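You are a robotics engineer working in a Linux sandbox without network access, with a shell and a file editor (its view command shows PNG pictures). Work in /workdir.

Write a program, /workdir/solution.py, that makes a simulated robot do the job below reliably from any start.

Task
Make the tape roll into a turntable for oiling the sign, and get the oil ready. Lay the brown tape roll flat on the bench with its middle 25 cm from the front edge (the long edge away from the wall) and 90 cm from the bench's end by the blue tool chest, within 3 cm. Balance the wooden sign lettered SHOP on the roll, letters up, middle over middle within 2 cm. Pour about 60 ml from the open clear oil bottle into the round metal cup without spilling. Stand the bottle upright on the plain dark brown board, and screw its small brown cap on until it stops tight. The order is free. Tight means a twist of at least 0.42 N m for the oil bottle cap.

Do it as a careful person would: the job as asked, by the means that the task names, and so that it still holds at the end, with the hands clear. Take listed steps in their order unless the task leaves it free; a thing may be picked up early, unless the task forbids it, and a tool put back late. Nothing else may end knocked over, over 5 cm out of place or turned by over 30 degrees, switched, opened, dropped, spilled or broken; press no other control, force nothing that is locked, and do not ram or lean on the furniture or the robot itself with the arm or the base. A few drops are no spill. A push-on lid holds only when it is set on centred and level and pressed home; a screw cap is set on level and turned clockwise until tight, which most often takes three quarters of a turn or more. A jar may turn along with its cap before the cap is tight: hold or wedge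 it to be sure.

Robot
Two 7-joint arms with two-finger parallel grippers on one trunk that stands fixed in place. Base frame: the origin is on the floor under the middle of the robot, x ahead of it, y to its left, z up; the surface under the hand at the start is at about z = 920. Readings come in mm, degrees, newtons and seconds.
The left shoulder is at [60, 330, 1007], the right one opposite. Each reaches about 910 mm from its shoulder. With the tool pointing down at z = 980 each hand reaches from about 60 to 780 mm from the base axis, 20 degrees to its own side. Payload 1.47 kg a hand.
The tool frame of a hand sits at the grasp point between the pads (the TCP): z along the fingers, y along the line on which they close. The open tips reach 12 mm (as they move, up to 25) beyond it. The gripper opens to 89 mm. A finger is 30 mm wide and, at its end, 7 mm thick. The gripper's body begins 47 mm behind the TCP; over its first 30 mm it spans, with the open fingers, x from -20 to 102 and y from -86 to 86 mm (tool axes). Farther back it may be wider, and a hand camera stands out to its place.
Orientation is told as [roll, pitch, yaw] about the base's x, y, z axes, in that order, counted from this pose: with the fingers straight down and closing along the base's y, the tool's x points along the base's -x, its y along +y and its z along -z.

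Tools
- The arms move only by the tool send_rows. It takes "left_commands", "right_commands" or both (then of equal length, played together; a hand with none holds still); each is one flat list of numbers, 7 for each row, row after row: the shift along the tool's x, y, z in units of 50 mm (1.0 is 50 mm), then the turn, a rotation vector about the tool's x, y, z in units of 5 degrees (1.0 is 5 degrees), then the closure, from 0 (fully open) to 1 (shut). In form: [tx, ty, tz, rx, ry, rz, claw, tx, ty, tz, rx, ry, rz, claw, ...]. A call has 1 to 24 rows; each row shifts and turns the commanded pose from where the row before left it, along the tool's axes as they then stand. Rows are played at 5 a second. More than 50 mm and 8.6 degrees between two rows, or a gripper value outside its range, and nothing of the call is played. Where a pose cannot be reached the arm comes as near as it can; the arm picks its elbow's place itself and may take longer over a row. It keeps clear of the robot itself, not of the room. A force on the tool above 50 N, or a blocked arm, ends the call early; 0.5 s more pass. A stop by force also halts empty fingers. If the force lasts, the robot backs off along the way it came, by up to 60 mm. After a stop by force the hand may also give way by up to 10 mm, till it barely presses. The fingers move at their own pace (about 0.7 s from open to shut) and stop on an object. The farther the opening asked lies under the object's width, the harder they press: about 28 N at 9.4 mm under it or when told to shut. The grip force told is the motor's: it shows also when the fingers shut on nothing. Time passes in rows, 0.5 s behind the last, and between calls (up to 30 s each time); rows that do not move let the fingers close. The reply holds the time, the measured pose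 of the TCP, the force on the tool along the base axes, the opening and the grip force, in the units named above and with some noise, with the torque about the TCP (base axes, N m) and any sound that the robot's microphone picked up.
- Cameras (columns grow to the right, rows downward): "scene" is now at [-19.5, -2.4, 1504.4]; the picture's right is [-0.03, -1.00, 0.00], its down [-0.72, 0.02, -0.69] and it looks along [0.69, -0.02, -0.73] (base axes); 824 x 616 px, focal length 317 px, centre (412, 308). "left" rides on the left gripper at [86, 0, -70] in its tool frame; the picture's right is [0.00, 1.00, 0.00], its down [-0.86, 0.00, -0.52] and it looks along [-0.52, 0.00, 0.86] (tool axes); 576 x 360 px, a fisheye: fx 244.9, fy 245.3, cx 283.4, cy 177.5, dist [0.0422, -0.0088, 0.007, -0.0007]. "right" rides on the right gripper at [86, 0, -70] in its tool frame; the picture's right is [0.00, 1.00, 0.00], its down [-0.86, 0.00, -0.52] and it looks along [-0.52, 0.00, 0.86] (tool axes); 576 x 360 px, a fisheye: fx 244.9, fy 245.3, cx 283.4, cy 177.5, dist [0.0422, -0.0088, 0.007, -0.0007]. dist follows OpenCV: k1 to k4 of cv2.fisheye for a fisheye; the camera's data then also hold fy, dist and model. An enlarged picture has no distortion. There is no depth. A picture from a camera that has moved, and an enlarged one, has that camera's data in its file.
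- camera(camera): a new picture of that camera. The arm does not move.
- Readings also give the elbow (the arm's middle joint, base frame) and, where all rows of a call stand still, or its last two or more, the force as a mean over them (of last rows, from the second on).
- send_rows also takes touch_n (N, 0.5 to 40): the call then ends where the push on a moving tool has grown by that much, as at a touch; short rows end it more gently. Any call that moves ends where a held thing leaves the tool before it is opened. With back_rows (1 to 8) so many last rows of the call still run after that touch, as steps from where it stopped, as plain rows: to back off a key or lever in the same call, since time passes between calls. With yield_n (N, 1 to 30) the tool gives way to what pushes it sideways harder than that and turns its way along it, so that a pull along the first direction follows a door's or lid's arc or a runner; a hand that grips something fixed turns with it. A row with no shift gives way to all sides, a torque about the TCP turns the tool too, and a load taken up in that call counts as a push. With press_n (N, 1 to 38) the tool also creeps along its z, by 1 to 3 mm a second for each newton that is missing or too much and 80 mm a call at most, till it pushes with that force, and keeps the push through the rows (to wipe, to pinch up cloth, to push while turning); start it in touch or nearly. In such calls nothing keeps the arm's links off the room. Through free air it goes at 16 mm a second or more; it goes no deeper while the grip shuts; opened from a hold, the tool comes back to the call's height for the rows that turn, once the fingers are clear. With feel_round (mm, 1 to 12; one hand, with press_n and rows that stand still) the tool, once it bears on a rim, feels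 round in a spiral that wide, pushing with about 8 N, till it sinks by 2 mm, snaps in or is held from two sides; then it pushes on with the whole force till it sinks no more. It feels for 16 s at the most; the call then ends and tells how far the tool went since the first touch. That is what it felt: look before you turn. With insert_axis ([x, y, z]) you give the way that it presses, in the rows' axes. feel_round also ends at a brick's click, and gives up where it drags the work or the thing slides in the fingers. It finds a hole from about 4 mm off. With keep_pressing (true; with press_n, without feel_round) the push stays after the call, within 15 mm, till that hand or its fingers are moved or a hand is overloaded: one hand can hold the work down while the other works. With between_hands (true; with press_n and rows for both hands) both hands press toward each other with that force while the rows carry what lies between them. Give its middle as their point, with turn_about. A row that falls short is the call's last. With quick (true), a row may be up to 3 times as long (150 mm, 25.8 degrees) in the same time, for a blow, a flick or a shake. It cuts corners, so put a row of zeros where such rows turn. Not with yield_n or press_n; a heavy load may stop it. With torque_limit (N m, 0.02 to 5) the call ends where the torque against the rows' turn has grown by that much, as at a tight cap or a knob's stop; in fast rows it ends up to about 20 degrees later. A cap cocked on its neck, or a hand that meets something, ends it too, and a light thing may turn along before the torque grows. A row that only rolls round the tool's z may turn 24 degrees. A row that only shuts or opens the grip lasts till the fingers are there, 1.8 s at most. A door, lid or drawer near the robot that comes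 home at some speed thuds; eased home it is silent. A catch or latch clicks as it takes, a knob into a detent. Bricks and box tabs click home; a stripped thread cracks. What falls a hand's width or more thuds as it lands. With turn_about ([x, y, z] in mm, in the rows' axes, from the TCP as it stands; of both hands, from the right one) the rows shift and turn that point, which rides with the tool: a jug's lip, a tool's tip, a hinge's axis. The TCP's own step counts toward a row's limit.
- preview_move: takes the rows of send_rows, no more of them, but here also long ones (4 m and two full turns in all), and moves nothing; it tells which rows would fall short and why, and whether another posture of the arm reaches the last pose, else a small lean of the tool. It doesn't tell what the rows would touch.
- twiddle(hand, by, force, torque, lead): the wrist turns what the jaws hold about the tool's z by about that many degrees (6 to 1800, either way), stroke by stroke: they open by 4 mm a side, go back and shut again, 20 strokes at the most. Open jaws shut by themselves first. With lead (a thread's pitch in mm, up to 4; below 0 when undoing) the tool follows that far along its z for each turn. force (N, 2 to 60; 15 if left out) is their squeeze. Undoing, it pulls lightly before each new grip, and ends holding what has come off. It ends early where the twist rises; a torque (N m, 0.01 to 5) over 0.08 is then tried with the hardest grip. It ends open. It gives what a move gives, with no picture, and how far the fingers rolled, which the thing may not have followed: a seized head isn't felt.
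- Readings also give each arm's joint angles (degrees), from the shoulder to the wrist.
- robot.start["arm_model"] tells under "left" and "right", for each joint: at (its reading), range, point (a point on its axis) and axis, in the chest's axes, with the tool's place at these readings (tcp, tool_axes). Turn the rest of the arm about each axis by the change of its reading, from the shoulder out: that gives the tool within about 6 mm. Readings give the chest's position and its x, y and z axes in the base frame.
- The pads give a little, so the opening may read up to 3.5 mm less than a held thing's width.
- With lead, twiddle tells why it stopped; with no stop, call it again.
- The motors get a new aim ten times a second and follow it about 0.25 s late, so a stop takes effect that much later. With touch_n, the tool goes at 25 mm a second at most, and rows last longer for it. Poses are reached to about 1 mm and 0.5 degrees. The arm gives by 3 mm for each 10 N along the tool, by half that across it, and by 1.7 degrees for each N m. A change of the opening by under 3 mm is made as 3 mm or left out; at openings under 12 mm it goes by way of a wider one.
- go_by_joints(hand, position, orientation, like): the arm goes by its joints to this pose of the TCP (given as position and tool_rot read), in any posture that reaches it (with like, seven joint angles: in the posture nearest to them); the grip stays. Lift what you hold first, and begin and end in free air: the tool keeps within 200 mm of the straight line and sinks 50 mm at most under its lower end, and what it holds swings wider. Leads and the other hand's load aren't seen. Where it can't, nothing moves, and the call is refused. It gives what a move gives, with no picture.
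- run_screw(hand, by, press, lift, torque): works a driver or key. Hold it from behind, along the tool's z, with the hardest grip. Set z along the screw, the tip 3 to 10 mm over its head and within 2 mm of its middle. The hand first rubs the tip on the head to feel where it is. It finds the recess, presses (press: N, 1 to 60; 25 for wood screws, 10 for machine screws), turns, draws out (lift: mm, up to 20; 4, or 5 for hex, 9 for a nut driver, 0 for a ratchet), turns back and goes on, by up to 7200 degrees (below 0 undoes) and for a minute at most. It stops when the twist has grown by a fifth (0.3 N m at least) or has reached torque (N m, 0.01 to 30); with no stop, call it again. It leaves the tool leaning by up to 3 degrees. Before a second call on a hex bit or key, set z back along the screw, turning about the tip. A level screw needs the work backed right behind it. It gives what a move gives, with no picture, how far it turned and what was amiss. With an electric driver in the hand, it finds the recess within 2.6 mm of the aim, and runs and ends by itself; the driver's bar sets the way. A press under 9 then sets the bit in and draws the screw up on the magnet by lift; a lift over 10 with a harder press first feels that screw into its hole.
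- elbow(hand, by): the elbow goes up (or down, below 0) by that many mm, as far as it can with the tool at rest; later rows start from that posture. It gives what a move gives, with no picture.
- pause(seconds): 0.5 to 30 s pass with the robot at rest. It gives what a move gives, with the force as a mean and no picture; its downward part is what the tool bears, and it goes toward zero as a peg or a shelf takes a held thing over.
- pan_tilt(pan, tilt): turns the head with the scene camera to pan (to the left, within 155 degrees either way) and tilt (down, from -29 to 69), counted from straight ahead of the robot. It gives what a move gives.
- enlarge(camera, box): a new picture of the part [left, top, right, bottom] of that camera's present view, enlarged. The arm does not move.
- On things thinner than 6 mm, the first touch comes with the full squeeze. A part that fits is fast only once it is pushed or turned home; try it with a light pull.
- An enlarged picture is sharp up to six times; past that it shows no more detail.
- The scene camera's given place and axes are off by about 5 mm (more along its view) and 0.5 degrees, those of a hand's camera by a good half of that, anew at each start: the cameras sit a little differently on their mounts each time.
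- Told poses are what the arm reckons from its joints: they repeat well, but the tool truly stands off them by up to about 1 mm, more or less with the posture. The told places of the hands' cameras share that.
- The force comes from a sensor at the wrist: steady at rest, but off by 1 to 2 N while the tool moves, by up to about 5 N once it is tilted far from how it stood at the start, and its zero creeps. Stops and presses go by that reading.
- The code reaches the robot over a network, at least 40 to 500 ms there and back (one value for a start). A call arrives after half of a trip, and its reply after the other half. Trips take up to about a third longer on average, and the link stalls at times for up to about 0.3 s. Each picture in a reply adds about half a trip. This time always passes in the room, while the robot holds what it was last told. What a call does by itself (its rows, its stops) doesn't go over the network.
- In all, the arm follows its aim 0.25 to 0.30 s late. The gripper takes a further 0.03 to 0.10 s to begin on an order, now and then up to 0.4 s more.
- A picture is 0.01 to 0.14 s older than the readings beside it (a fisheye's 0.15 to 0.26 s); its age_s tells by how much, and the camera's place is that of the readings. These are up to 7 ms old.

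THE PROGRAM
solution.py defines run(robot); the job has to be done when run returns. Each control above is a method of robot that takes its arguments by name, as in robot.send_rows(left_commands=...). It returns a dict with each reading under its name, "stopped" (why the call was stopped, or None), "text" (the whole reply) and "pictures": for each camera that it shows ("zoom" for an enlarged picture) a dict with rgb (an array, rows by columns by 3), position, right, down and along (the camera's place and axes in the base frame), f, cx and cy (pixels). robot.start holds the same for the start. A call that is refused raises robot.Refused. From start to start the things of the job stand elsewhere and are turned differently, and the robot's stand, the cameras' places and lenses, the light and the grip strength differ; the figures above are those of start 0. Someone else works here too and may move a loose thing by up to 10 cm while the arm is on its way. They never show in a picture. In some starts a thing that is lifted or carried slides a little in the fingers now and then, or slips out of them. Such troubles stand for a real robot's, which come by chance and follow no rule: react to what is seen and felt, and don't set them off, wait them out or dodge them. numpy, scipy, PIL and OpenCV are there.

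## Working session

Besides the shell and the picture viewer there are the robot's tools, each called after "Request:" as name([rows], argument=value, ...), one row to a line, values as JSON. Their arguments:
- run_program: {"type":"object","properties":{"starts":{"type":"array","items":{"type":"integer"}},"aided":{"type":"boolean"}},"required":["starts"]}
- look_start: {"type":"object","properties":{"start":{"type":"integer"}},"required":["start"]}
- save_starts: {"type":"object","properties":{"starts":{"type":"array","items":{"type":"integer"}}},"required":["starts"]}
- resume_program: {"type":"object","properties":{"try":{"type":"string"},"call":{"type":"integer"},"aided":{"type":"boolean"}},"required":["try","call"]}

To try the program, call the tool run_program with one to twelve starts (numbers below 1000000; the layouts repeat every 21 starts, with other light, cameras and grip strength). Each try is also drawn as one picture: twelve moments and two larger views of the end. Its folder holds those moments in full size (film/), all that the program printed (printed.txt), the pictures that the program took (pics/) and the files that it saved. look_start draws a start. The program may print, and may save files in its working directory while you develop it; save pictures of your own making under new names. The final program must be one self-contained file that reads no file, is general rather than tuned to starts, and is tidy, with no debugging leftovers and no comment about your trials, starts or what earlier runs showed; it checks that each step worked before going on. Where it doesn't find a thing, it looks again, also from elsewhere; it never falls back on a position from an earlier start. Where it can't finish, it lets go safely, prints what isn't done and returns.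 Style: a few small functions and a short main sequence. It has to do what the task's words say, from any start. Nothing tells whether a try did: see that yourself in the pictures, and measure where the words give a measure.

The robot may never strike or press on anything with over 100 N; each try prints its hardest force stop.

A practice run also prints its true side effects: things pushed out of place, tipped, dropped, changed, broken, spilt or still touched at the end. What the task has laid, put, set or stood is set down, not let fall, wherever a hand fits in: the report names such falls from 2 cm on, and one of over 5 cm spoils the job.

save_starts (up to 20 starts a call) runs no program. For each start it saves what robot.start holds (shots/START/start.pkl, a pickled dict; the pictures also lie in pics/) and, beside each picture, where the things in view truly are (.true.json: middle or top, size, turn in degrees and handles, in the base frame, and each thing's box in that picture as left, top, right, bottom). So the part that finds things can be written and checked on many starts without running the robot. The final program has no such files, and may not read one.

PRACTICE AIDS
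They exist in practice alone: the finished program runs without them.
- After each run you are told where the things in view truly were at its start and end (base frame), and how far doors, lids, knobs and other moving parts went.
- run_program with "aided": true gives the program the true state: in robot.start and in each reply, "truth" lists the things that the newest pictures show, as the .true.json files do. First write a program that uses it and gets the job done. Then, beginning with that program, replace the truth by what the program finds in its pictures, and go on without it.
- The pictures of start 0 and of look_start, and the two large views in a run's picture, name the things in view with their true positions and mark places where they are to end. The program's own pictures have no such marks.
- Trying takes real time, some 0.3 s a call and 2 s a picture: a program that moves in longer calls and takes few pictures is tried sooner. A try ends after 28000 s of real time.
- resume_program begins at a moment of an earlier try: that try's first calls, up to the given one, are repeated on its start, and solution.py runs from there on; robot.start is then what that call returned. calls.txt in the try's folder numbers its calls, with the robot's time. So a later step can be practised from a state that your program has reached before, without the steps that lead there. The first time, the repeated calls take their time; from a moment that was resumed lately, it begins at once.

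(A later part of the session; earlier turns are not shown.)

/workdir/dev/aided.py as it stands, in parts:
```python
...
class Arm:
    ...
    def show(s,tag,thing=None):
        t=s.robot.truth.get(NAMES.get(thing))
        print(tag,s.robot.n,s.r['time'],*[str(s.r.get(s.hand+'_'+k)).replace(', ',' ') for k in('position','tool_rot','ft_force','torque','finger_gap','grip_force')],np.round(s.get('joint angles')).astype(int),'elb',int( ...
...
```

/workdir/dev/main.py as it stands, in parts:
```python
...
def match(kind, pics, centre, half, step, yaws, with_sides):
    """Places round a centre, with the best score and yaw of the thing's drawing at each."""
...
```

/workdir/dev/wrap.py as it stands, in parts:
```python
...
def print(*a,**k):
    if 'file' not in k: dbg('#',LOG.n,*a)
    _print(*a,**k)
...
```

```bash
cd /workdir && cut -c1-220 runs/010_start1/debug.txt | head -250
```

```text
    3 go_b l 3.4 [519.7 560.1 1229.9] [0.1 0.2 110.0] [0.0 -0.3 0.2] 88.9 [-26  24  -1  39   1 117 -97] e 1252 
    4 go_b r 7.3 [430.6 -170.4 1230.4] [-0.1 0.0 179.9] [0.0 -0.1 0.0] 88.9 [ 26  -6  -3  79   0 107  24] e 1304 
    7 go_b l 11.6 [420.1 520.2 1230.0] [-0.2 -59.8 -69.6] [-0.4 -0.7 0.9] 88.9 [-86   6  31  85  52 120  71] e 1294 
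    8 go_b r 14.7 [299.8 -560.3 1230.3] [0.0 0.4 -130.2] [0.0 0.3 -0.2] 88.9 [-42 -19  -1  92   0 107 -93] e 1301 
goal [533.1 -90.2 920. ] 283.73934898191357 [-1.9 -0.2]
# 8 measure_bench done 
  F 10 cup head [467.3 415.2 920. ] -4.5 0.49  err [-2.7  1.2] 0.7s
  F 10 board head [592.3  82.  920. ] 112.5 0.65  err [-6.7  2. ] 1.4s
  F 10 tape head [ 374.3 -224.4  920. ] -4.5 0.49  err [-5.7  4.6] 0.5s
  F 10 sign head [ 588.6 -300.   920. ] 270.0 0.51  err [-7.4  4. ] 3.2s
  F 10 bottle head [ 405.4 -110.9  920. ] -4.5 0.36  err [-6.6  4.1] 4.0s
  F 10 cap head [395.4  -6.8 920. ] -4.5 0.50  err [-4.6  3.2] 0.4s
    11 send r 29.4 [372.0 -224.6 1027.7] [0.2 -0.4 -149.8] [-0.2 0.0 0.1] 88.9 [-37 -42  41 132  26  83 -38] e 1251 
  F 12 tape hand [ 379.6 -229.1  920. ] -4.5 0.41  err [-0.4 -0.1] 0.2s
    13 send r 30.5 [380.0 -229.3 1030.0] [-0.3 -0.1 -149.8] [0.0 0.3 -0.2] 88.9 [-38 -40  41 132  26  82 -38] e 1256 
  F 14 tape hand [ 380.3 -228.1  920. ] -4.5 0.44  err [0.3 0.9] 0.2s
    15 send r 32.4 [379.3 -229.2 1154.5] [0.4 0.1 -150.0] [0.0 0.2 -0.2] 88.9 [-40 -36  37 109  20 100 -35] e 1270 
    16 go_b r 34.4 [299.6 -560.5 1230.1] [0.1 0.0 -130.3] [-0.2 0.2 -0.1] 88.9 [-43 -19  -1  92   0 107 -93] e 1300 
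  F 17 tape head [ 374.1 -224.5  920. ] -4.5 0.50  err [-5.9  4.5] 0.3s
  F 18 tape head [ 374.1 -224.5  920. ] -4.5 0.50  err [-5.9  4.5] 0.3s
  F 20 cup head [472.6 414.4 920. ] -4.5 0.49  err [2.6 0.4] 0.5s
  F 20 board head [600.8  79.9 920. ] 112.5 0.68  err [ 1.8 -0.1] 0.9s
  F 20 tape head [ 380.5 -227.9  920. ] -4.5 0.48  err [0.5 1.1] 0.3s
  F 20 sign head [ 597.8 -305.   920. ] 270.0 0.52  err [ 1.8 -1. ] 1.5s
  F 20 bottle head [ 411.5 -113.6  920. ] -4.5 0.38  err [-0.5  1.4] 2.0s
  F 20 cap head [401.3  -9.3 920. ] -4.5 0.52  err [1.3 0.7] 0.2s
# 20 find_things done 
    21 go_b l 43.4 [460.3 -28.9 1213.0] [-0.2 -60.0 -119.9] [-0.7 -0.2 1.4] 88.9 [-13  15  39  80  50  93  86] e 1279 
    22 send l 45.2 [449.2 -48.6 1049.2] [-0.1 -60.1 -120.0] [-0.8 -0.4 1.7] 88.9 [-11  16  38 103  52  77  68] e 1276 
  F 23 bottle head [ 411.2 -113.7  920. ] -4.5 0.39  err [-0.8  1.3] 1.8s
  F 24 bottle head [ 411.3 -113.7  920. ] -4.5 0.39  err [-0.7  1.3] 2.1s
    25 send l 50.4 [449.0 -49.5 1051.0] [-0.1 -60.0 -119.9] [-0.7 -0.6 1.7] 88.9 [-10  16  38 103  52  77  68] e 1276 
    26 send l 53.6 [426.4 -87.4 1010.0] [-0.2 -60.0 -119.9] [-0.9 -0.2 1.5] 88.9 [ -6  18  39 107  54  68  66] e 1271 
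    27 send l 55.4 [416.1 -106.3 997.6] [-0.1 -60.0 -119.9] [-0.6 -0.7 1.3] 88.9 [ -4  20  40 108  54  65  66] e 1270 
    28 send l 57.2 [416.0 -106.4 998.0] [0.7 -59.8 -120.4] [-1.0 -0.5 1.4] 61.1 [ -4  19  40 108  55  65  65] e 1271 
  F 29 cup head [472.4 414.  920. ] -4.5 0.53  err [2.4 0. ] 0.4s
  F 30 cup head [472.4 414.  920. ] -4.5 0.53  err [2.4 0. ] 0.4s
      T finishing oil bottle [413.0, -115.0, 1038.0] 154.0 1
    31 send l 59.3 [416.3 -106.2 1032.2] [-0.2 -60.0 -119.6] [-0.8 -0.5 -0.8] 61.1 [ -5  17  40 106  55  68  69] e 1276 
  F 32 bottle head [ 412.4 -114.4  954.2] -4.5 0.29  err [-0.6  0.6] 2.4s
      T finishing oil bottle [418.0, -82.0, 1037.0] 157.0 0
    33 send l 63.3 [420.7 -72.2 1031.5] [0.1 -59.9 -116.4] [-0.4 -0.6 -0.7] 61.1 [ -9  11  39 112  58  70  66] e 1286 
  F 34 bottle head [417.1 -80.6 953.5] -4.5 0.31  err [-0.9  1.4] 2.3s
      T finishing oil bottle [421.0, -48.0, 1038.0] 160.0 1
    35 send l 67.1 [423.2 -38.1 1032.2] [-0.2 -60.2 -112.9] [-0.6 -0.8 -0.5] 61.1 [-12   6  37 116  61  72  64] e 1294 
  F 36 bottle head [420.  -46.4 954.2] -4.5 0.30  err [-1.   1.6] 2.3s
      T finishing oil bottle [425.0, -14.0, 1038.0] 164.0 1
    37 send l 70.9 [426.5 -4.0 1032.0] [-0.3 -60.1 -109.0] [-0.6 -0.6 -0.6] 61.1 [-15   1  34 121  63  75  62] e 1299 
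  F 38 bottle head [424.1 -12.9 954. ] -4.5 0.30  err [-0.9  1.1] 2.4s
      T finishing oil bottle [429.0, 21.0, 1038.0] 167.0 0
    39 send l 74.8 [430.1 31.4 1032.0] [0.8 -59.9 -106.9] [-0.8 -0.3 -0.6] 61.1 [-17  -3  31 124  64  77  60] e 1302 
  F 40 bottle head [427.4  21.9 954. ] -4.5 0.26  err [-1.6  0.9] 2.3s
      T finishing oil bottle [433.0, 54.0, 1038.0] 171.0 1
    41 send l 78.7 [433.7 64.3 1032.6] [-0.4 -59.9 -102.2] [-0.6 -0.7 -0.6] 61.1 [-19  -6  28 127  64  79  60] e 1303 
  F 42 bottle head [432.7  54.7 954.6] -4.5 0.28  err [-0.3  0.7] 2.5s
      T finishing oil bottle [437.0, 88.0, 1036.0] 174.0 1
    43 send l 82.7 [436.9 98.6 1030.9] [-0.2 -60.2 -98.8] [-0.5 -0.6 -0.4] 61.1 [-22  -8  25 130  64  81  58] e 1304 
  F 44 bottle head [436.1  89.3 952.9] -4.5 0.28  err [-0.9  1.3] 2.3s
      T finishing oil bottle [441.0, 122.0, 1038.0] 178.0 0
    45 send l 86.5 [440.9 132.4 1033.0] [-0.1 -60.1 -95.8] [-0.9 -0.5 -0.7] 61.1 [-24 -10  22 131  64  83  58] e 1304 
  F 46 bottle head [440.3 122.7 955. ] -4.5 0.27  err [-0.7  0.7] 2.5s
      T finishing oil bottle [445.0, 157.0, 1037.0] -179.0 0
    47 send l 90.5 [443.4 167.1 1031.3] [0.7 -60.0 -92.6] [-1.0 -0.7 -0.8] 61.1 [-26 -12  18 133  63  84  57] e 1304 
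  F 48 bottle head [443.  156.9 953.3] -4.5 0.25  err [-2.  -0.1] 2.3s
      T finishing oil bottle [449.0, 191.0, 1038.0] -175.0 1
    49 send l 94.3 [446.9 201.0 1032.5] [-0.1 -59.8 -88.8] [-0.5 -0.4 -0.7] 61.1 [-28 -12  15 133  61  85  57] e 1304 
  F 50 bottle head [447.2 190.4 954.5] -4.5 0.27  err [-1.8 -0.6] 3.1s
      T finishing oil bottle [453.0, 225.0, 1052.0] -172.0 1
    51 send l 98.9 [450.7 234.6 1046.7] [-0.2 -59.8 -85.1] [-0.6 -0.5 -0.7] 61.1 [-30 -13  12 132  60  87  58] e 1303 
  F 52 bottle head [451.6 224.2 968.7] -4.5 0.23  err [-1.4 -0.8] 3.4s
      T finishing oil bottle [457.0, 260.0, 1052.0] -169.0 1
    53 send l 103.8 [453.9 269.5 1046.6] [-0.1 -60.2 -82.0] [-0.9 -0.4 -0.8] 61.1 [-32 -12   9 131  59  88  57] e 1304 
  F 54 bottle head [455.5 259.  968.6] -4.5 0.23  err [-1.5 -1. ] 3.9s
      T finishing oil bottle [460.0, 292.0, 1052.0] -165.0 0
    55 send l 109.2 [457.0 301.8 1047.0] [-0.1 -60.0 -78.4] [-0.4 -0.6 -0.7] 61.1 [-34 -11   7 130  58  89  57] e 1304 
  F 56 bottle head [459.1 291.3 969. ] -4.5 0.22  err [-0.9 -0.7] 4.0s
      T finishing oil bottle [465.0, 328.0, 1075.0] -162.0 0
    57 send l 114.7 [460.3 337.0 1070.0] [0.1 -60.0 -75.0] [-0.5 -0.3 -0.8] 61.1 [-36 -11   4 127  56  91  59] e 1304 
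  F 58 bottle head [462.9 326.1 992. ] -4.5 0.22  err [-2.1 -1.9] 4.7s
      T finishing oil bottle [469.0, 362.0, 1075.0] -158.0 0
    59 send l 120.9 [464.5 370.6 1070.1] [0.0 -59.8 -71.5] [-0.4 -0.3 -0.8] 61.1 [-38  -9   2 125  56  91  59] e 1305 
  F 60 bottle head [467.6 359.8 992.1] -4.5 0.23  err [-1.4 -2.2] 5.1s
      T finishing oil bottle [472.0, 396.0, 1075.0] -155.0 0
    61 send l 127.5 [467.3 405.2 1070.0] [0.1 -60.1 -68.1] [-0.4 -0.4 -1.1] 61.1 [-39  -7  -1 123  56  92  59] e 1304 
  F 62 bottle head [470.3 393.6 992. ] -4.5 0.23  err [-1.7 -2.4] 5.6s
      T finishing oil bottle [474.0, 412.0, 1075.0] -153.0 0
    63 send l 134.1 [469.1 420.7 1070.3] [0.1 -60.0 -66.4] [-0.4 -0.3 -0.9] 61.1 [-40  -6  -2 122  55  92  59] e 1304 
  F 64 bottle head [472.4 409.8 992.3] -4.5 0.23  err [-1.6 -2.2] 5.4s
      T finishing oil bottle [557.0, 418.0, 1044.0] 155.0 59
    65 send l 142.6 [560.2 426.9 1043.5] [58.5 -17.1 -146.4] [-0.6 -0.8 -0.9] 61.1 [-36   9   1 108  58  85  -9] e 1287 
  F 66 cup head [472.4 414.  920. ] -4.5 0.55  err [2.4 0. ] 0.4s
  F 67 cup head [472.4 414.1 920. ] -4.5 0.55  err [2.4 0.1] 0.3s
  level 68 23.97
      T finishing oil bottle [563.0, 413.0, 1032.0] 132.0 70
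    69 send l 144.6 [567.3 421.4 1033.2] [59.8 -5.7 -153.0] [-0.7 -0.5 -1.1] 61.1 [-41  10   8 108  58  83 -22] e 1286 
  level 70 23.98
      T finishing oil bottle [564.0, 411.0, 1030.0] 129.0 71
    71 send l 145.5 [568.9 419.2 1032.1] [60.0 -4.3 -154.0] [-0.7 -0.5 -1.0] 61.1 [-40  10   8 109  58  82 -24] e 1286 
  level 72 23.96
      T finishing oil bottle [565.0, 410.0, 1028.0] 122.0 74
    73 send l 146.5 [569.9 418.0 1029.5] [60.0 -1.6 -155.3] [-0.8 -0.6 -1.2] 61.1 [-40  11   8 109  58  82 -27] e 1285 
  level 74 23.97
      T finishing oil bottle [565.0, 408.0, 1025.0] 116.0 76
    75 send l 147.4 [570.1 415.9 1027.4] [59.9 0.8 -157.0] [-0.5 -0.4 -1.0] 61.1 [-40  11   8 109  58  82 -30] e 1285 
  level 76 23.97
      T finishing oil bottle [567.0, 405.0, 1022.0] 112.0 77
    77 send l 148.3 [571.6 413.4 1025.3] [60.0 2.5 -158.0] [-0.4 -0.2 -0.9] 61.1 [-40  11   9 109  59  81 -32] e 1284 
  level 78 24.00
      T finishing oil bottle [567.0, 404.0, 1020.0] 105.0 80
    79 send l 149.2 [571.5 411.6 1023.7] [59.9 5.4 -159.2] [-0.6 -0.6 -1.0] 61.1 [-40  10   9 110  59  80 -36] e 1285 
  level 80 23.87
      T finishing oil bottle [568.0, 402.0, 1022.0] 100.0 82
    81 send l 150.1 [572.7 410.1 1025.6] [59.8 7.0 -160.8] [-0.7 -0.4 -1.2] 61.1 [-40  11   9 109  59  81 -38] e 1285 
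  level 82 23.97
      T finishing oil bottle [567.0, 400.0, 1026.0] 94.0 84
    83 send l 151.1 [572.0 407.3 1030.0] [59.4 9.7 -161.9] [-0.5 -0.3 -1.0] 61.1 [-40  10   9 110  59  80 -40] e 1287 
  level 84 23.99
      T finishing oil bottle [567.0, 398.0, 1029.0] 89.0 86
    85 send l 152.0 [572.3 405.0 1033.4] [59.3 12.1 -163.6] [-0.7 -0.5 -1.0] 61.1 [-40  10   9 110  59  81 -42] e 1286 
  level 86 25.58
    87 send l 152.9 [572.4 405.0 1033.3] [59.3 12.1 -163.5] [-0.7 -0.6 -0.8] 61.1 [-40  10   9 110  59  81 -42] e 1286 
  level 88 27.32
      T finishing oil bottle [568.0, 399.0, 1028.0] 89.0 86
    89 send l 153.8 [572.5 405.9 1032.7] [59.3 12.1 -163.0] [-0.3 -0.5 -0.9] 61.1 [-40   9   9 110  59  80 -42] e 1288 
  level 90 28.36
      T finishing oil bottle [568.0, 398.0, 1029.0] 89.0 86
    91 send l 154.7 [572.6 404.5 1033.2] [59.2 12.0 -163.6] [-0.4 -0.6 -1.0] 61.1 [-40  10   9 110  59  81 -42] e 1287 
  level 92 29.16
      T finishing oil bottle [567.0, 399.0, 1028.0] 89.0 86
    93 send l 155.7 [571.6 406.0 1032.4] [59.2 12.0 -163.5] [-0.5 -0.6 -0.6] 61.1 [-40  10   9 110  59  81 -42] e 1287 
  level 94 29.75
      T finishing oil bottle [568.0, 396.0, 1031.0] 87.0 87
    95 send l 156.7 [572.5 403.4 1035.1] [59.4 12.9 -164.0] [-0.5 -0.5 -0.7] 61.1 [-40  10   9 110  59  81 -43] e 1286 
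  level 96 30.26
    97 send l 157.6 [571.9 402.8 1036.8] [58.5 14.4 -165.2] [-0.6 -0.3 -0.7] 61.1 [-40   9   9 110  59  81 -45] e 1288 
  level 98 30.96
    99 send l 158.5 [572.2 402.7 1035.6] [59.1 14.7 -165.1] [-0.6 -0.3 -0.7] 61.1 [-40   9   9 110  59  81 -45] e 1287 
  level 100 32.26
      T finishing oil bottle [565.0, 409.0, 1027.0] 122.0 74
    101 send l 159.8 [569.6 417.3 1029.4] [60.2 -1.7 -155.3] [-0.7 -0.7 -0.5] 61.1 [-40  10   8 109  59  82 -27] e 1285 
  level 102 32.82
      T finishing oil bottle [566.0, 407.0, 1025.0] 117.0 76
    103 send l 160.9 [571.0 415.4 1027.8] [59.9 0.5 -156.4] [-0.3 -0.1 -0.2] 61.1 [-40  10   8 109  59  81 -30] e 1286 
  level 104 32.76
      T finishing oil bottle [566.0, 406.0, 1022.0] 111.0 78
    105 send l 161.8 [570.8 414.0 1025.1] [59.8 2.6 -158.1] [-0.5 -0.5 -0.7] 61.1 [-40  11   8 109  58  81 -33] e 1285 
  level 106 33.05
    107 send l 162.7 [571.2 414.2 1024.9] [59.9 3.0 -158.0] [-0.6 -0.6 -1.1] 61.1 [-40  11   8 109  59  81 -33] e 1285 
  level 108 33.07
      T finishing oil bottle [567.0, 403.0, 1020.0] 106.0 80
    109 send l 163.6 [572.0 411.2 1023.6] [60.0 4.7 -159.3] [-0.4 -0.7 -0.7] 61.1 [-40  11   8 110  59  81 -35] e 1285 
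  level 110 33.06
      T finishing oil bottle [567.0, 403.0, 1023.0] 99.0 82
    111 send l 164.6 [572.4 410.1 1026.2] [59.9 7.7 -160.6] [-0.7 -0.3 -1.0] 61.1 [-40  10   8 110  59  81 -38] e 1286 
  level 112 33.07
      T finishing oil bottle [568.0, 400.0, 1026.0] 94.0 84
    113 send l 165.5 [572.6 407.1 1030.4] [59.2 9.6 -162.3] [-0.7 -0.4 -0.5] 61.1 [-40  10   9 109  59  81 -40] e 1286 
  level 114 33.00
      T finishing oil bottle [567.0, 398.0, 1028.0] 89.0 86
    115 send l 166.4 [571.7 404.6 1032.5] [59.4 12.0 -163.5] [-0.3 -0.7 -0.6] 61.1 [-40  10   9 110  59  81 -42] e 1286 
  level 116 33.01
      T finishing oil bottle [568.0, 396.0, 1032.0] 84.0 88
    117 send l 167.3 [573.1 402.8 1036.5] [58.8 14.4 -164.7] [-0.4 -0.4 -0.6] 61.1 [-39   9   9 110  59  80 -45] e 1288 
  level 118 32.85
      T finishing oil bottle [566.0, 394.0, 1035.0] 79.0 90
    119 send l 168.3 [570.8 400.4 1039.8] [58.8 16.7 -166.4] [-0.4 -0.5 -0.5] 61.1 [-40   9   9 110  59  81 -47] e 1288 
  level 120 34.12
      T finishing oil bottle [566.0, 408.0, 1025.0] 116.0 76
    121 send l 169.6 [571.0 416.6 1027.0] [59.8 0.8 -156.9] [-0.4 -0.7 -0.6] 61.1 [-40  11   8 109  58  82 -30] e 1285 
  level 122 34.75
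      T finishing oil bottle [474.0, 412.0, 1085.0] -153.0 1
    123 send l 172.9 [469.2 421.0 1080.1] [-0.5 -59.9 -65.9] [-0.4 -0.3 -0.8] 61.1 [-43  -6   1 120  55  93  61] e 1304 
# 123 pour_oil done 65 ml
  F 125 cup head [472.6 414.5 920. ] -4.5 0.35  err [2.6 0.5] 0.5s
  F 125 board head [600.8  79.9 920. ] 112.5 0.67  err [ 1.8 -0.1] 0.9s
  F 125 tape head [ 380.4 -227.9  920. ] -4.5 0.48  err [0.4 1.1] 0.3s
  F 125 sign head [ 597.8 -305.   920. ] 270.0 0.53  err [ 1.8 -1. ] 1.5s
  F 125 cap head [401.2  -9.3 920. ] -4.5 0.50  err [1.2 0.7] 0.2s
      T finishing oil bottle [474.0, 412.0, 1076.0] -153.0 0
    126 send l 177.9 [468.6 420.9 1070.8] [-0.3 -59.9 -66.1] [-0.6 -0.4 -0.1] 61.1 [-42  -6   1 121  55  92  59] e 1303 
  F 127 bottle head [471.9 409.6 992.8] -4.5 0.22  err [-2.1 -2.4] 5.6s
      T finishing oil bottle [474.0, 378.0, 1075.0] -157.0 0
    128 send l 185.0 [469.3 386.9 1069.5] [0.0 -60.3 -70.3] [-0.7 -0.6 -0.7] 61.1 [-40  -7   2 123  56  92  59] e 1303 
  F 129 bottle head [472.6 376.4 991.5] -4.5 0.23  err [-1.4 -1.6] 5.5s
      T finishing oil bottle [473.0, 346.0, 1076.0] -161.0 0
    130 send l 192.0 [468.6 354.9 1070.4] [0.3 -59.8 -74.8] [-0.8 -0.5 -0.5] 61.1 [-38  -8   4 124  56  92  59] e 1303 
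  F 131 bottle head [470.9 343.4 992.4] -4.5 0.22  err [-2.1 -2.6] 5.1s
      T finishing oil bottle [474.0, 310.0, 1052.0] -165.0 0
    132 send l 198.6 [470.4 319.8 1046.4] [0.1 -60.3 -79.0] [-0.8 -0.7 -0.3] 61.1 [-35  -7   7 126  57  90  56] e 1303 
  F 133 bottle head [472.5 309.2 968.4] -4.5 0.23  err [-1.5 -0.8] 4.3s
      T finishing oil bottle [472.0, 277.0, 1053.0] -170.0 0
    134 send l 204.4 [469.3 286.5 1047.5] [0.1 -59.8 -83.2] [-0.8 -0.7 -0.3] 61.1 [-33  -8   9 126  57  89  57] e 1304 
  F 135 bottle head [470.  275.6 969.5] -4.5 0.22  err [-2.  -1.4] 3.9s
      T finishing oil bottle [472.0, 244.0, 1052.0] -174.0 0
    136 send l 209.8 [469.8 253.7 1046.6] [0.0 -60.1 -87.0] [-0.7 -0.7 -0.3] 61.1 [-30  -7  11 126  58  89  57] e 1303 
  F 137 bottle head [470.2 243.  968.6] -4.5 0.24  err [-1.8 -1. ] 3.7s
      T finishing oil bottle [472.0, 210.0, 1037.0] -178.0 0
    138 send l 215.0 [471.1 219.7 1031.8] [-0.1 -60.0 -91.3] [-0.4 -0.7 -0.2] 61.1 [-28  -5  14 126  58  87  56] e 1303 
  F 139 bottle head [470.5 209.3 953.8] -4.5 0.26  err [-1.5  0.3] 3.5s
      T finishing oil bottle [470.0, 176.0, 1038.0] 178.0 0
    140 send l 220.1 [469.7 185.8 1032.5] [-0.1 -59.9 -95.0] [-0.8 -0.5 0.0] 61.1 [-25  -4  16 125  58  86  56] e 1303 
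  F 141 bottle head [469.  175.3 954.5] -4.5 0.25  err [-1.  -0.7] 3.2s
      T finishing oil bottle [471.0, 142.0, 1038.0] 174.0 0
    142 send l 224.8 [471.3 151.9 1032.4] [0.0 -60.2 -99.7] [-0.9 -0.6 0.3] 61.1 [-22  -1  18 122  58  85  57] e 1300 
  F 143 bottle head [469.3 142.2 954.4] -4.5 0.25  err [-1.7  0.2] 2.9s
      T finishing oil bottle [470.0, 109.0, 1037.0] 170.0 0
    144 send l 229.2 [470.6 118.9 1031.2] [-0.1 -60.0 -103.6] [-1.1 -0.7 -0.2] 61.1 [-19   2  21 119  58  84  58] e 1298 
  F 145 bottle head [468.1 108.9 953.2] -4.5 0.25  err [-1.9 -0.1] 2.7s
      T finishing oil bottle [470.0, 74.0, 1038.0] 166.0 0
    146 send l 233.4 [471.7 84.0 1032.2] [0.1 -59.9 -108.0] [-0.7 -0.7 0.1] 61.1 [-16   5  23 115  57  83  59] e 1295 
  F 147 bottle head [468.8  74.4 954.2] -4.5 0.28  err [-1.2  0.4] 2.7s
      T finishing oil bottle [469.0, 58.0, 1038.0] 164.0 0
    148 send l 237.2 [471.5 68.0 1032.1] [-0.1 -59.9 -109.8] [-0.7 -0.4 -0.2] 61.1 [-15   7  24 114  56  83  60] e 1291 
  F 149 bottle head [467.9  58.8 954.1] -4.5 0.30  err [-1.1  0.8] 2.7s
    150 send l 240.8 [471.4 67.7 1031.9] [0.0 -59.9 -109.8] [-0.8 -0.6 -0.2] 61.1 [-15   7  24 114  56  83  60] e 1291 
      T finishing oil bottle [469.0, 57.0, 1004.0] 163.0 0
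    151 send l 244.1 [471.6 66.5 998.4] [0.5 -59.9 -110.8] [-0.9 -0.5 1.4] 61.1 [-19  10  29 116  55  79  56] e 1287 ["stopped in row 13 (left hand): the force on the tool changed by as much as was asked; the commanded p
    152 send l 245.3 [471.2 67.3 998.6] [0.5 -59.9 -110.8] [-0.9 -0.7 1.3] 88.9 [-19  10  29 116  55  79  56] e 1287 
    153 send l 246.1 [471.3 67.3 997.5] [-0.5 -60.1 -109.5] [-0.8 -0.7 1.6] 88.9 [-19  10  29 116  56  79  57] e 1287 
    154 send l 247.8 [471.4 67.3 997.6] [-0.6 -60.1 -109.4] [-0.7 -0.7 1.3] 61.1 [-19  10  29 116  56  79  57] e 1287 
    155 send r 249.0 [300.1 -559.7 1230.2] [0.2 -0.1 -130.2] [0.1 0.2 0.1] 54.9 [-43 -20  -1  92   0 107 -93] e 1301 
    156 send r 253.8 [468.6 59.7 1148.4] [0.0 -0.1 133.7] [0.1 0.3 0.3] 54.9 [-100  -43   98   52   47  112   69] e 1215 
  F 157 bottle hand [468.3  57.6 920. ] -4.5 0.27  err [-0.7  0.6] 0.8s
    158 send r 260.1 [469.0 59.8 1155.3] [0.0 -0.2 -53.6] [0.0 0.1 -0.1] 54.9 [-106  -35  119   50   32  108  -97] e 1232 
    159 send r 261.1 [468.3 59.7 1148.2] [-0.1 -0.2 -46.2] [0.1 -0.1 0.2] 54.9 [-105  -33  122   54   28  105 -104] e 1238 
  F 160 bottle hand [469.7  54.7 920. ] -4.5 0.35  err [ 0.7 -2.3] 0.7s
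    161 send r 262.7 [468.7 59.5 1147.9] [0.0 -0.2 -46.3] [0.0 0.3 0.3] 54.9 [-105  -33  122   54   28  105 -104] e 1238 
    162 send r 266.7 [401.0 -9.7 1010.9] [0.2 0.3 20.0] [0.2 0.1 0.1] 54.9 [ -84    3  128  111   -2   70 -155] e 1301 
  F 163 cap hand [403.   -9.9 920. ] -4.5 0.38  err [3.  0.1] 0.2s
    164 send r 267.9 [401.9 -8.5 1011.0] [0.1 -0.3 20.0] [-0.2 0.0 0.3] 54.9 [ -84    3  128  112   -2   70 -155] e 1301 
  F 165 cap hand [402.4 -10.3 920. ] -4.5 0.39  err [ 2.4 -0.3] 0.1s
    166 send r 268.9 [400.7 -11.1 1006.2] [0.1 -0.3 20.0] [-0.2 0.2 0.3] 54.9 [ -84    3  128  113   -3   69 -155] e 1301 
    167 send r 270.0 [400.5 -10.4 975.6] [-0.3 0.4 20.0] [0.2 0.1 0.1] 54.9 [ -83    1  126  116   -1   65 -156] e 1299 
    168 send r 271.8 [401.3 -10.3 946.5] [0.0 -0.2 20.0] [-0.1 0.1 0.2] 54.9 [ -82   -1  125  120    1   60 -158] e 1299 
    169 send r 273.0 [401.3 -10.3 946.5] [0.0 -0.2 20.0] [0.1 0.3 0.4] 33.3 [ -82   -1  125  120    1   59 -158] e 1299 
      T oil bottle cap [400.0, -10.0, 1118.0] -90.0 0
    170 send r 276.3 [401.3 -10.2 1136.3] [0.2 0.1 19.9] [0.1 0.3 0.0] 33.3 [ -76    1  119   90    0   91 -156] e 1300 
      T oil bottle cap [432.0, -18.0, 1118.0] -102.0 0
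    171 send r 277.7 [433.0 -18.0 1136.4] [-0.2 0.0 8.0] [0.0 0.2 0.2] 33.3 [ -80   -8  115   85    7   92 -153] e 1294 
      T oil bottle cap [457.0, -18.0, 1157.0] -114.0 0
    172 send r 279.1 [457.9 -18.3 1176.0] [0.1 0.1 -4.0] [0.3 0.2 0.0] 33.3 [ -94  -20  114   68   19  103 -150] e 1275 
      T oil bottle cap [473.0, -9.0, 1181.0] -126.0 0
    173 send r 280.3 [473.1 -9.2 1199.9] [0.1 -0.1 -16.2] [0.0 0.5 -0.6] 33.3 [-106  -29  116   52   28  112 -140] e 1253 
      T oil bottle cap [476.0, 11.0, 1227.0] -138.0 8
    174 send r 281.8 [474.5 9.0 1245.8] [7.5 -3.2 -28.5] [0.0 0.5 0.0] 33.3 [-108  -29  114   44   32  111 -126] e 1253 
      T oil bottle cap [471.0, 39.0, 1239.0] -150.0 13
    175 send r 283.2 [468.2 35.9 1257.6] [13.0 -1.8 -40.6] [-0.3 -0.1 -0.1] 33.3 [-101  -28  110   48   33  106 -112] e 1257 
      T oil bottle cap [467.0, 55.0, 1239.0] -156.0 14
    176 send r 284.2 [464.1 51.5 1257.9] [14.6 -0.3 -46.0] [-0.1 0.1 0.0] 33.3 [ -99  -28  109   49   34  104 -105] e 1258 
      T oil bottle cap [468.0, 57.0, 1110.0] -156.0 0
```

View /workdir/runs/010_start1/film.png

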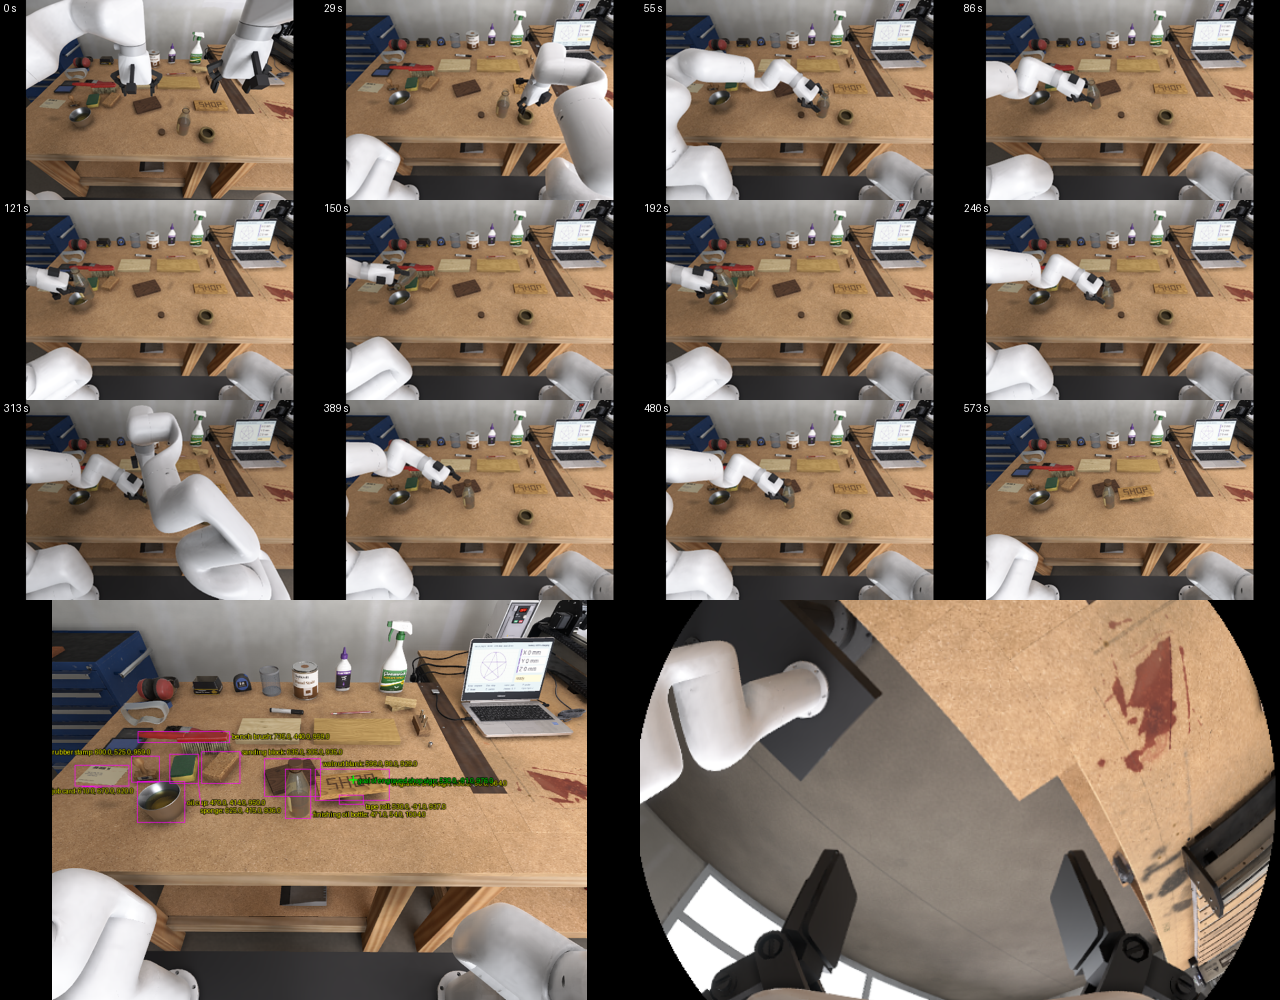

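```bash
cd /workdir && sed -n 250,275p runs/010_start1/debug.txt | cut -c1-330; echo; grep -n -E "^#|NONE" runs/010_start0/debug.txt | cut -c1-120 | head -40
```

```text
      T oil bottle cap [468.0, 57.0, 1110.0] -156.0 0
    177 send r 285.8 [468.7 56.5 1128.9] [-0.1 0.2 -46.3] [-0.3 -0.1 0.4] 33.3 [ -98  -34  113   61   32  102 -107] e 1238 
      T oil bottle cap [468.0, 57.0, 1096.0] -156.0 1
    178 send r 288.3 [468.2 56.9 1115.0] [-0.2 0.2 -46.3] [0.1 0.3 0.5] 33.3 [ -96  -34  112   65   32  100 -108] e 1240 ["stopped in row 10 (right hand): the force on the tool changed by as much as was asked; the commanded pose now lies on the row's line, as far along as the tool got"]
      T oil bottle cap [469.0, 56.0, 1087.0] -156.0 0
    179 send r 293.6 [469.8 56.0 1105.7] [0.2 0.2 -46.4] [-0.2 0.9 0.9] 33.3 [ -93  -33  111   68   31   97 -108] e 1242 ['the right tool went since the first touch: [1.2, -1.0, -9.4]', 'stopped in row 1 (right hand): it sank and bears again, or is held from two sides; the commanded pose is now the measured one']
    180 send r 294.6 [469.8 56.0 1105.6] [0.2 0.2 -46.4] [0.0 0.3 0.2] 54.3 [ -93  -33  111   68   31   97 -108] e 1242 
# 180 put_cap_on done 
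    181 send r 295.4 [469.8 56.0 1104.2] [0.3 0.2 -46.4] [0.0 0.2 0.2] 54.3 [ -93  -33  111   68   31   97 -108] e 1241 
      T finishing oil bottle [469.0, 55.0, 1004.0] 168.0 0
      T oil bottle cap [469.0, 55.0, 1084.0] -55.0 0
    182 twid r 312.5 [468.9 55.8 1101.1] [-0.1 -0.1 106.1] [-0.1 0.1 0.3] 50.4 [-90 -51  84  67  55 109  89] e 1196 ['fingers rolled: 232.0', 'strokes: 3', 'stopped: the twist at the wrist rose to the torque asked for']
    183 send r 313.5 [468.9 55.8 1101.1] [-0.1 -0.1 106.1] [-0.1 -0.1 0.0] 55.6 [-90 -51  84  67  55 109  89] e 1195 
    184 send r 314.7 [468.6 55.8 1155.5] [-0.2 0.0 106.1] [0.0 0.3 0.0] 55.6 [-101  -47   88   50   56  117   94] e 1207 
    185 go_b r 319.2 [300.3 -560.0 1229.7] [0.1 0.1 -129.9] [-0.2 0.2 0.2] 55.6 [-44 -19   0  92   0 107 -94] e 1301 
# 185 tighten_cap done 
  F 186 board head NONE [600.8  79.9 920. ] 0.8s
  F 187 board head NONE [600.8  79.9 920. ] 0.7s
  F 188 board head NONE [600.8  79.9 920. ] 0.8s
  F 189 board head NONE [600.8  79.9 920. ] 0.8s
  F 190 board head NONE [600.8  79.9 920. ] 0.7s
  F 191 board head NONE [600.8  79.9 920. ] 0.8s
  F 192 board head NONE [600.8  79.9 920. ] 0.8s
# 192 stand_on_board: the board was not seen at rest
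    193 send r 326.7 [300.4 -559.7 1230.0] [0.2 0.1 -129.9] [-0.2 0.4 0.2] 88.9 [-44 -20   0  92   0 107 -94] e 1300 
    195 send l 329.2 [471.4 67.3 997.6] [-0.4 -60.1 -109.6] [-0.6 -0.9 1.6] 60.8 [-18  10  29 116  56  79  57] e 1287 ["stopped in row 2 (left hand): the force on the tool changed by as much as was asked; the commanded pose now lies on the row's line, as far along as the tool got"]

6:# 8 measure_bench done 
27:# 20 find_things done 
37:  F 29 cup head NONE [481.  329.7 920. ] 0.4s
38:  F 30 cup head NONE [481.  329.7 920. ] 0.3s
39:  F 31 cup head NONE [481.  329.7 920. ] 0.4s
40:  F 32 cup head NONE [481.  329.7 920. ] 0.4s
41:  F 33 cup head NONE [481.  329.7 920. ] 0.4s
42:  F 34 cup head NONE [481.  329.7 920. ] 0.4s
43:  F 35 cup head NONE [481.  329.7 920. ] 0.4s
44:# 35 pour_oil: the cup was not seen at rest
66:  F 53 cup head NONE [481.  329.5 920. ] 0.3s
67:  F 54 cup head NONE [481.  329.5 920. ] 0.4s
68:  F 55 cup head NONE [481.  329.5 920. ] 0.3s
69:  F 56 cup head NONE [481.  329.5 920. ] 0.4s
70:  F 57 cup head NONE [481.  329.5 920. ] 0.4s
71:  F 58 cup head NONE [481.  329.5 920. ] 0.4s
72:  F 59 cup head NONE [481.  329.5 920. ] 0.4s
73:# 59 pour_oil: the cup was not seen at rest
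95:  F 77 cup head NONE [481.  329.7 920. ] 0.3s
96:  F 78 cup head NONE [481.  329.7 920. ] 0.5s
97:  F 79 cup head NONE [481.  329.7 920. ] 0.4s
98:  F 80 cup head NONE [481.  329.7 920. ] 0.4s
99:  F 81 cup head NONE [481.  329.7 920. ] 0.4s
100:  F 82 cup head NONE [481.  329.7 920. ] 0.3s
101:  F 83 cup head NONE [481.  329.7 920. ] 0.4s
102:# 83 pour_oil: the cup was not seen at rest
124:  F 101 cup head NONE [481.1 329.4 920. ] 0.4s
125:  F 102 cup head NONE [481.1 329.4 920. ] 0.4s
126:  F 103 cup head NONE [481.1 329.4 920. ] 0.4s
127:  F 104 cup head NONE [481.1 329.4 920. ] 0.4s
128:  F 105 cup head NONE [481.1 329.4 920. ] 0.3s
129:  F 106 cup head NONE [481.1 329.4 920. ] 0.4s
130:  F 107 cup head NONE [481.1 329.4 920. ] 0.4s
131:# 107 pour_oil: the cup was not seen at rest
264:# 203 pour_oil done 58 ml
368:# 269 put_cap_on done 
375:# 274 tighten_cap done 
395:# 284 stand_on_board: the capped bottle slipped
407:  F 293 board head NONE [672.1  56.3 920. ] 0.8s
408:  F 293 board head NONE [540. -50. 920.] 1.4s
```

View /workdir/runs/010_start0/film.png

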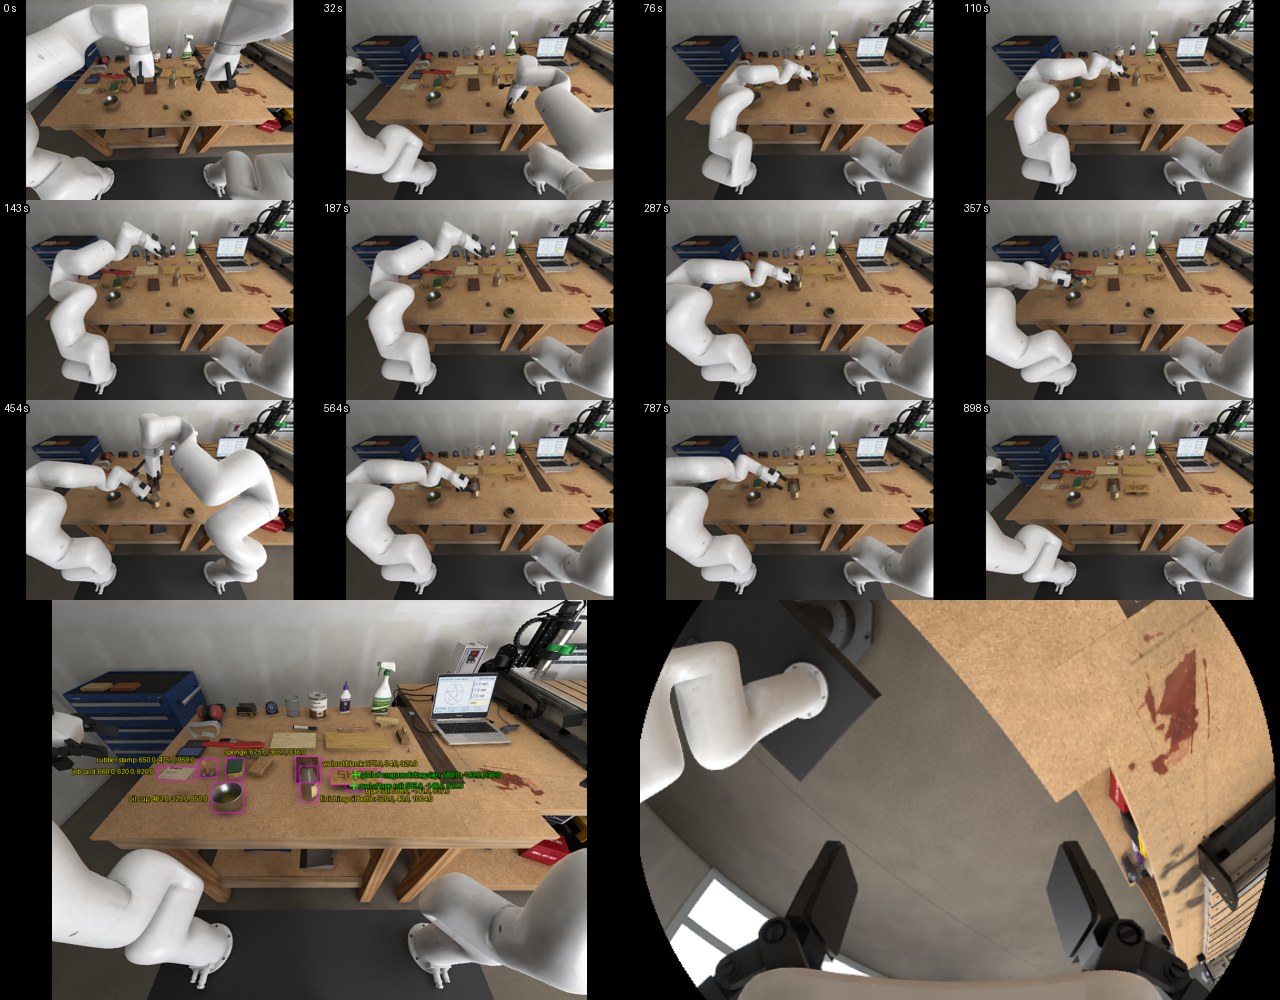

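```bash
cd /workdir && cat > dev/show.sh <<'E'
#!/bin/bash
# show.sh run from to : compact log between call numbers
python - "$@" <<'P'
import sys,re
run,a,b=sys.argv[1],int(sys.argv[2]),int(sys.argv[3]); n=0
for l in open(f'/workdir/runs/{run}/debug.txt'):
    m=re.match(r'\s*(?:F|#|level)?\s*(\d+) ',l)
    if m: n=int(m.group(1))
    if a<=n<=b:
        l=re.sub(r'\[\s*(-?\d+\s+){6}-?\d+\] e \d+','',l) if len(sys.argv)<5 else l
        l=l.replace("the force on the tool changed by as much as was asked; the commanded pose now lies on the row's line, as far along as the tool got",'TOUCH')
        print(re.sub(r'\s+',' ',l)[:230])
P
E
chmod +x dev/show.sh; dev/show.sh 010_start0 269 290; grep -n "^#" runs/010_start11/debug.txt | tail -4
```

```text
 269 send r 509.4 [441.0 32.0 1105.0] [-0.4 0.2 -45.9] [-0.5 0.7 -0.1] 55.3 
# 269 put_cap_on done 
 270 send r 510.2 [441.0 31.6 1104.1] [-0.4 0.2 -45.9] [-0.7 0.6 0.0] 55.3 
 T oil bottle cap [440.0, 33.0, 1084.0] -110.0 0 
 271 twid r 527.7 [438.9 33.9 1101.7] [0.3 0.0 104.8] [-0.6 0.5 0.0] 50.4 ['fingers rolled: 232.0', 'strokes: 3', 'stopped: the twist at the wrist rose to the torque asked for'] 
 272 send r 528.8 [438.9 33.9 1101.7] [0.3 0.0 104.8] [-0.5 0.5 0.0] 55.7 
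 273 send r 530.0 [440.0 33.7 1154.9] [0.2 0.0 104.8] [-0.3 0.5 0.1] 55.7 
 274 go_b r 534.5 [300.3 -560.0 1229.8] [-0.1 0.1 -130.1] [-0.5 0.7 0.2] 55.7 
# 274 tighten_cap done 
 F 275 board head [672. 56.3 920. ] 4.5 0.32 err [-3. 2.3] 0.8s 
 F 276 board head [672.1 56.3 920. ] 4.5 0.32 err [-2.9 2.3] 0.8s 
 T finishing oil bottle [439.0, 32.0, 1049.0] -11.0 0 
 T oil bottle cap [440.0, 32.0, 1128.0] -110.0 0 
 277 send l 537.7 [447.4 47.0 1043.1] [-0.1 -59.7 -115.0] [-0.3 -0.7 -2.0] 59.7 
 F 278 capped bottle head [435.8 33.5 965.1] -4.5 0.30 err [-3.2 1.5] 3.5s 
 T finishing oil bottle [472.0, 34.0, 1049.0] -6.0 0 
 T oil bottle cap [473.0, 34.0, 1128.0] -105.0 0 
 279 send l 542.8 [479.0 49.1 1042.8] [0.2 -59.9 -110.7] [-0.2 -0.9 -1.7] 59.7 
 F 280 capped bottle head [468.1 35.2 964.8] -4.5 0.34 err [-3.9 1.2] 3.7s 
 T finishing oil bottle [505.0, 36.0, 1049.0] -2.0 1 
 T oil bottle cap [506.0, 37.0, 1128.0] -100.0 1 
 281 send l 548.1 [510.7 51.9 1042.8] [-0.1 -60.2 -105.5] [-0.3 -0.8 -1.7] 59.7 
 F 282 capped bottle head [500.8 38.2 964.8] -4.5 0.36 err [-4.2 2.2] 4.3s 
 T finishing oil bottle [538.0, 39.0, 1042.0] 4.0 1 
 T oil bottle cap [538.0, 37.0, 1122.0] -95.0 1 
 283 send l 554.1 [541.8 54.7 1043.4] [-0.1 -60.0 -100.7] [-0.4 -0.6 -2.3] 59.3 
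 T oil bottle cap [537.0, 37.0, 1120.0] -95.0 2 
 F 284 capped bottle head [521. 38.5 965.4] -4.5 0.32 err [-17. -0.5] 4.6s 
# 284 stand_on_board: the capped bottle slipped 
 285 send r 559.9 [300.3 -560.0 1229.9] [-0.1 0.0 -130.1] [-0.5 0.6 -0.1] 88.7 
 T finishing oil bottle [539.0, 39.0, 1005.0] 4.0 1 
 T oil bottle cap [538.0, 37.0, 1084.0] -95.0 1 
 287 send l 564.0 [542.5 54.8 1006.6] [-0.1 -60.1 -100.8] [-0.2 -0.6 -0.3] 59.3 ["stopped in row 8 (left hand): TOUCH"] 
 T finishing oil bottle [539.0, 41.0, 1004.0] 4.0 0 
 T oil bottle cap [539.0, 41.0, 1084.0] -95.0 0 
 288 send l 565.3 [542.5 54.8 1006.6] [-0.1 -60.1 -100.8] [-0.4 -0.6 -0.4] 88.7 
 289 send l 567.9 [558.3 143.7 1221.4] [0.0 -59.9 -100.7] [-0.4 -0.7 -0.7] 88.7 
 290 send l 568.8 [557.9 143.3 1221.8] [0.2 -60.0 -101.0] [-0.4 -0.8 -0.4] 88.7 
378:# 287 lay_tape done 
391:# 297 balance_sign: the fingers came down on something at the sign
435:# 329 balance_sign done 
440:# 333 Not done: stand on board
```

```bash
cd /workdir && dev/show.sh 010_start11 287 312 j
```

```text
 F 287 tape hand [534.1 -86. 920. ] -4.5 0.46 err [2.1 1. ] 0.2s 
# 287 lay_tape done 
 F 288 tape head [530.7 -86.3 920. ] -4.5 0.41 err [-1.3 0.7] 0.3s 
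 F 289 tape head [530.6 -86.3 920. ] -4.5 0.42 err [-1.4 0.7] 0.3s 
 290 send r 481.4 [532.8 -85.7 1029.8] [0.2 -0.2 -130.1] [-0.6 0.1 -0.8] 88.8 [-27 21 65 93 -20 79 -9] e 1272 
 291 send r 485.9 [705.5 -139.4 1013.1] [2.3 0.7 -89.8] [-0.4 -0.1 -0.9] 88.8 [ -3 54 56 42 -43 95 -60] e 1155 
 F 292 sign hand [ 708.3 -142. 920. ] 270.0 0.38 err [0.3 0. ] 1.2s 
 293 send r 488.1 [707.9 -143.0 1012.7] [2.9 1.1 -90.3] [-0.4 -0.2 -0.7] 88.8 [ -5 53 56 44 -42 94 -59] e 1158 
 F 294 sign hand [ 708.5 -141. 920. ] 270.0 0.39 err [0.5 1. ] 1.2s 
 T engraved shop sign [704.0, -110.0, 929.0] -90.0 0 
 295 send r 490.2 [706.9 -142.5 1001.2] [1.8 0.5 -89.6] [-0.5 -0.1 -0.7] 88.8 [ -4 54 55 44 -43 94 -60] e 1153 
 T engraved shop sign [700.0, -78.0, 929.0] -91.0 0 
 296 send r 491.3 [708.5 -142.5 971.3] [0.2 -0.2 -90.4] [-0.4 -0.2 -0.8] 88.8 [ -4 56 54 45 -43 93 -59] e 1143 
 297 send r 493.2 [707.8 -141.2 949.9] [0.0 -0.2 -90.1] [-0.6 -0.1 0.0] 88.8 [ -6 56 54 50 -42 89 -58] e 1144 ["stopped in row 7 (right hand): TOUCH"] 
# 297 balance_sign: the fingers came down on something at the sign 
 298 send r 495.4 [708.2 -142.5 1154.2] [17.3 5.4 -89.0] [-0.6 0.2 -1.1] 88.8 [ -7 42 56 44 -38 89 -61] e 1207 
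 299 send r 496.2 [708.1 -142.7 1154.7] [17.3 5.5 -89.1] [-1.0 -0.3 -0.6] 88.8 [ -7 42 56 44 -38 89 -61] e 1207 
 300 go_b r 499.0 [300.5 -560.0 1230.3] [-0.2 -0.2 -130.0] [-0.7 -0.2 -0.8] 88.8 [-44 -19 0 92 0 108 -94] e 1301 
 301 send l 499.9 [420.1 519.9 1230.0] [0.1 -59.9 -70.2] [0.0 0.3 0.8] 88.8 [-89 6 34 85 52 120 71] e 1294 
 F 303 cup head [396.3 361.3 920. ] -4.5 0.49 err [ 1.3 -1.7] 0.3s 
 F 303 board head [671.2 131.3 920. ] 91.5 0.49 err [-2.8 0.3] 0.8s 
 F 303 tape head [531.1 -86.1 920. ] -4.5 0.41 err [-0.9 0.9] 0.3s 
 F 303 sign head [697.9 -76.8 919.9] 268.5 0.48 err [-2.1 1.2] 1.5s 
 F 303 capped bottle head [470.3 59.1 920. ] -4.5 0.27 err [ 0.3 -1.9] 3.1s 
 F 304 tape head [530.7 -86.2 920. ] -4.5 0.48 err [-1.3 0.8] 0.3s 
 F 305 tape head [530.8 -86.3 920. ] -4.5 0.48 err [-1.2 0.7] 0.4s 
 306 send r 508.7 [299.7 -560.1 1230.3] [-0.2 -0.2 -130.0] [-0.4 -0.2 -0.8] 88.8 [-44 -19 0 92 0 108 -94] e 1301 
 307 send r 514.1 [699.0 -76.4 1015.6] [5.5 2.1 -91.4] [-1.0 0.1 -0.5] 88.8 [ 8 48 34 45 -26 86 -58] e 1170 
 F 308 sign hand [700.4 -77. 920. ] 268.5 0.37 err [0.4 1. ] 6.7s 
 309 send r 521.8 [699.8 -78.5 1012.5] [5.0 2.1 -91.4] [-0.5 0.1 -0.7] 88.8 [ 8 49 34 44 -25 87 -58] e 1167 
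 F 310 sign hand [700.8 -77.7 920. ] 268.5 0.37 err [0.8 0.3] 6.6s 
 311 send r 529.2 [698.6 -78.6 1000.9] [4.1 2.0 -91.4] [-0.5 0.4 -0.7] 88.8 [ 7 49 34 45 -25 86 -58] e 1166 
 312 send r 531.2 [700.3 -78.8 970.5] [0.6 0.2 -91.5] [-0.7 0.2 -0.9] 88.8 [ 11 56 31 36 -26 92 -60] e 1132 
```

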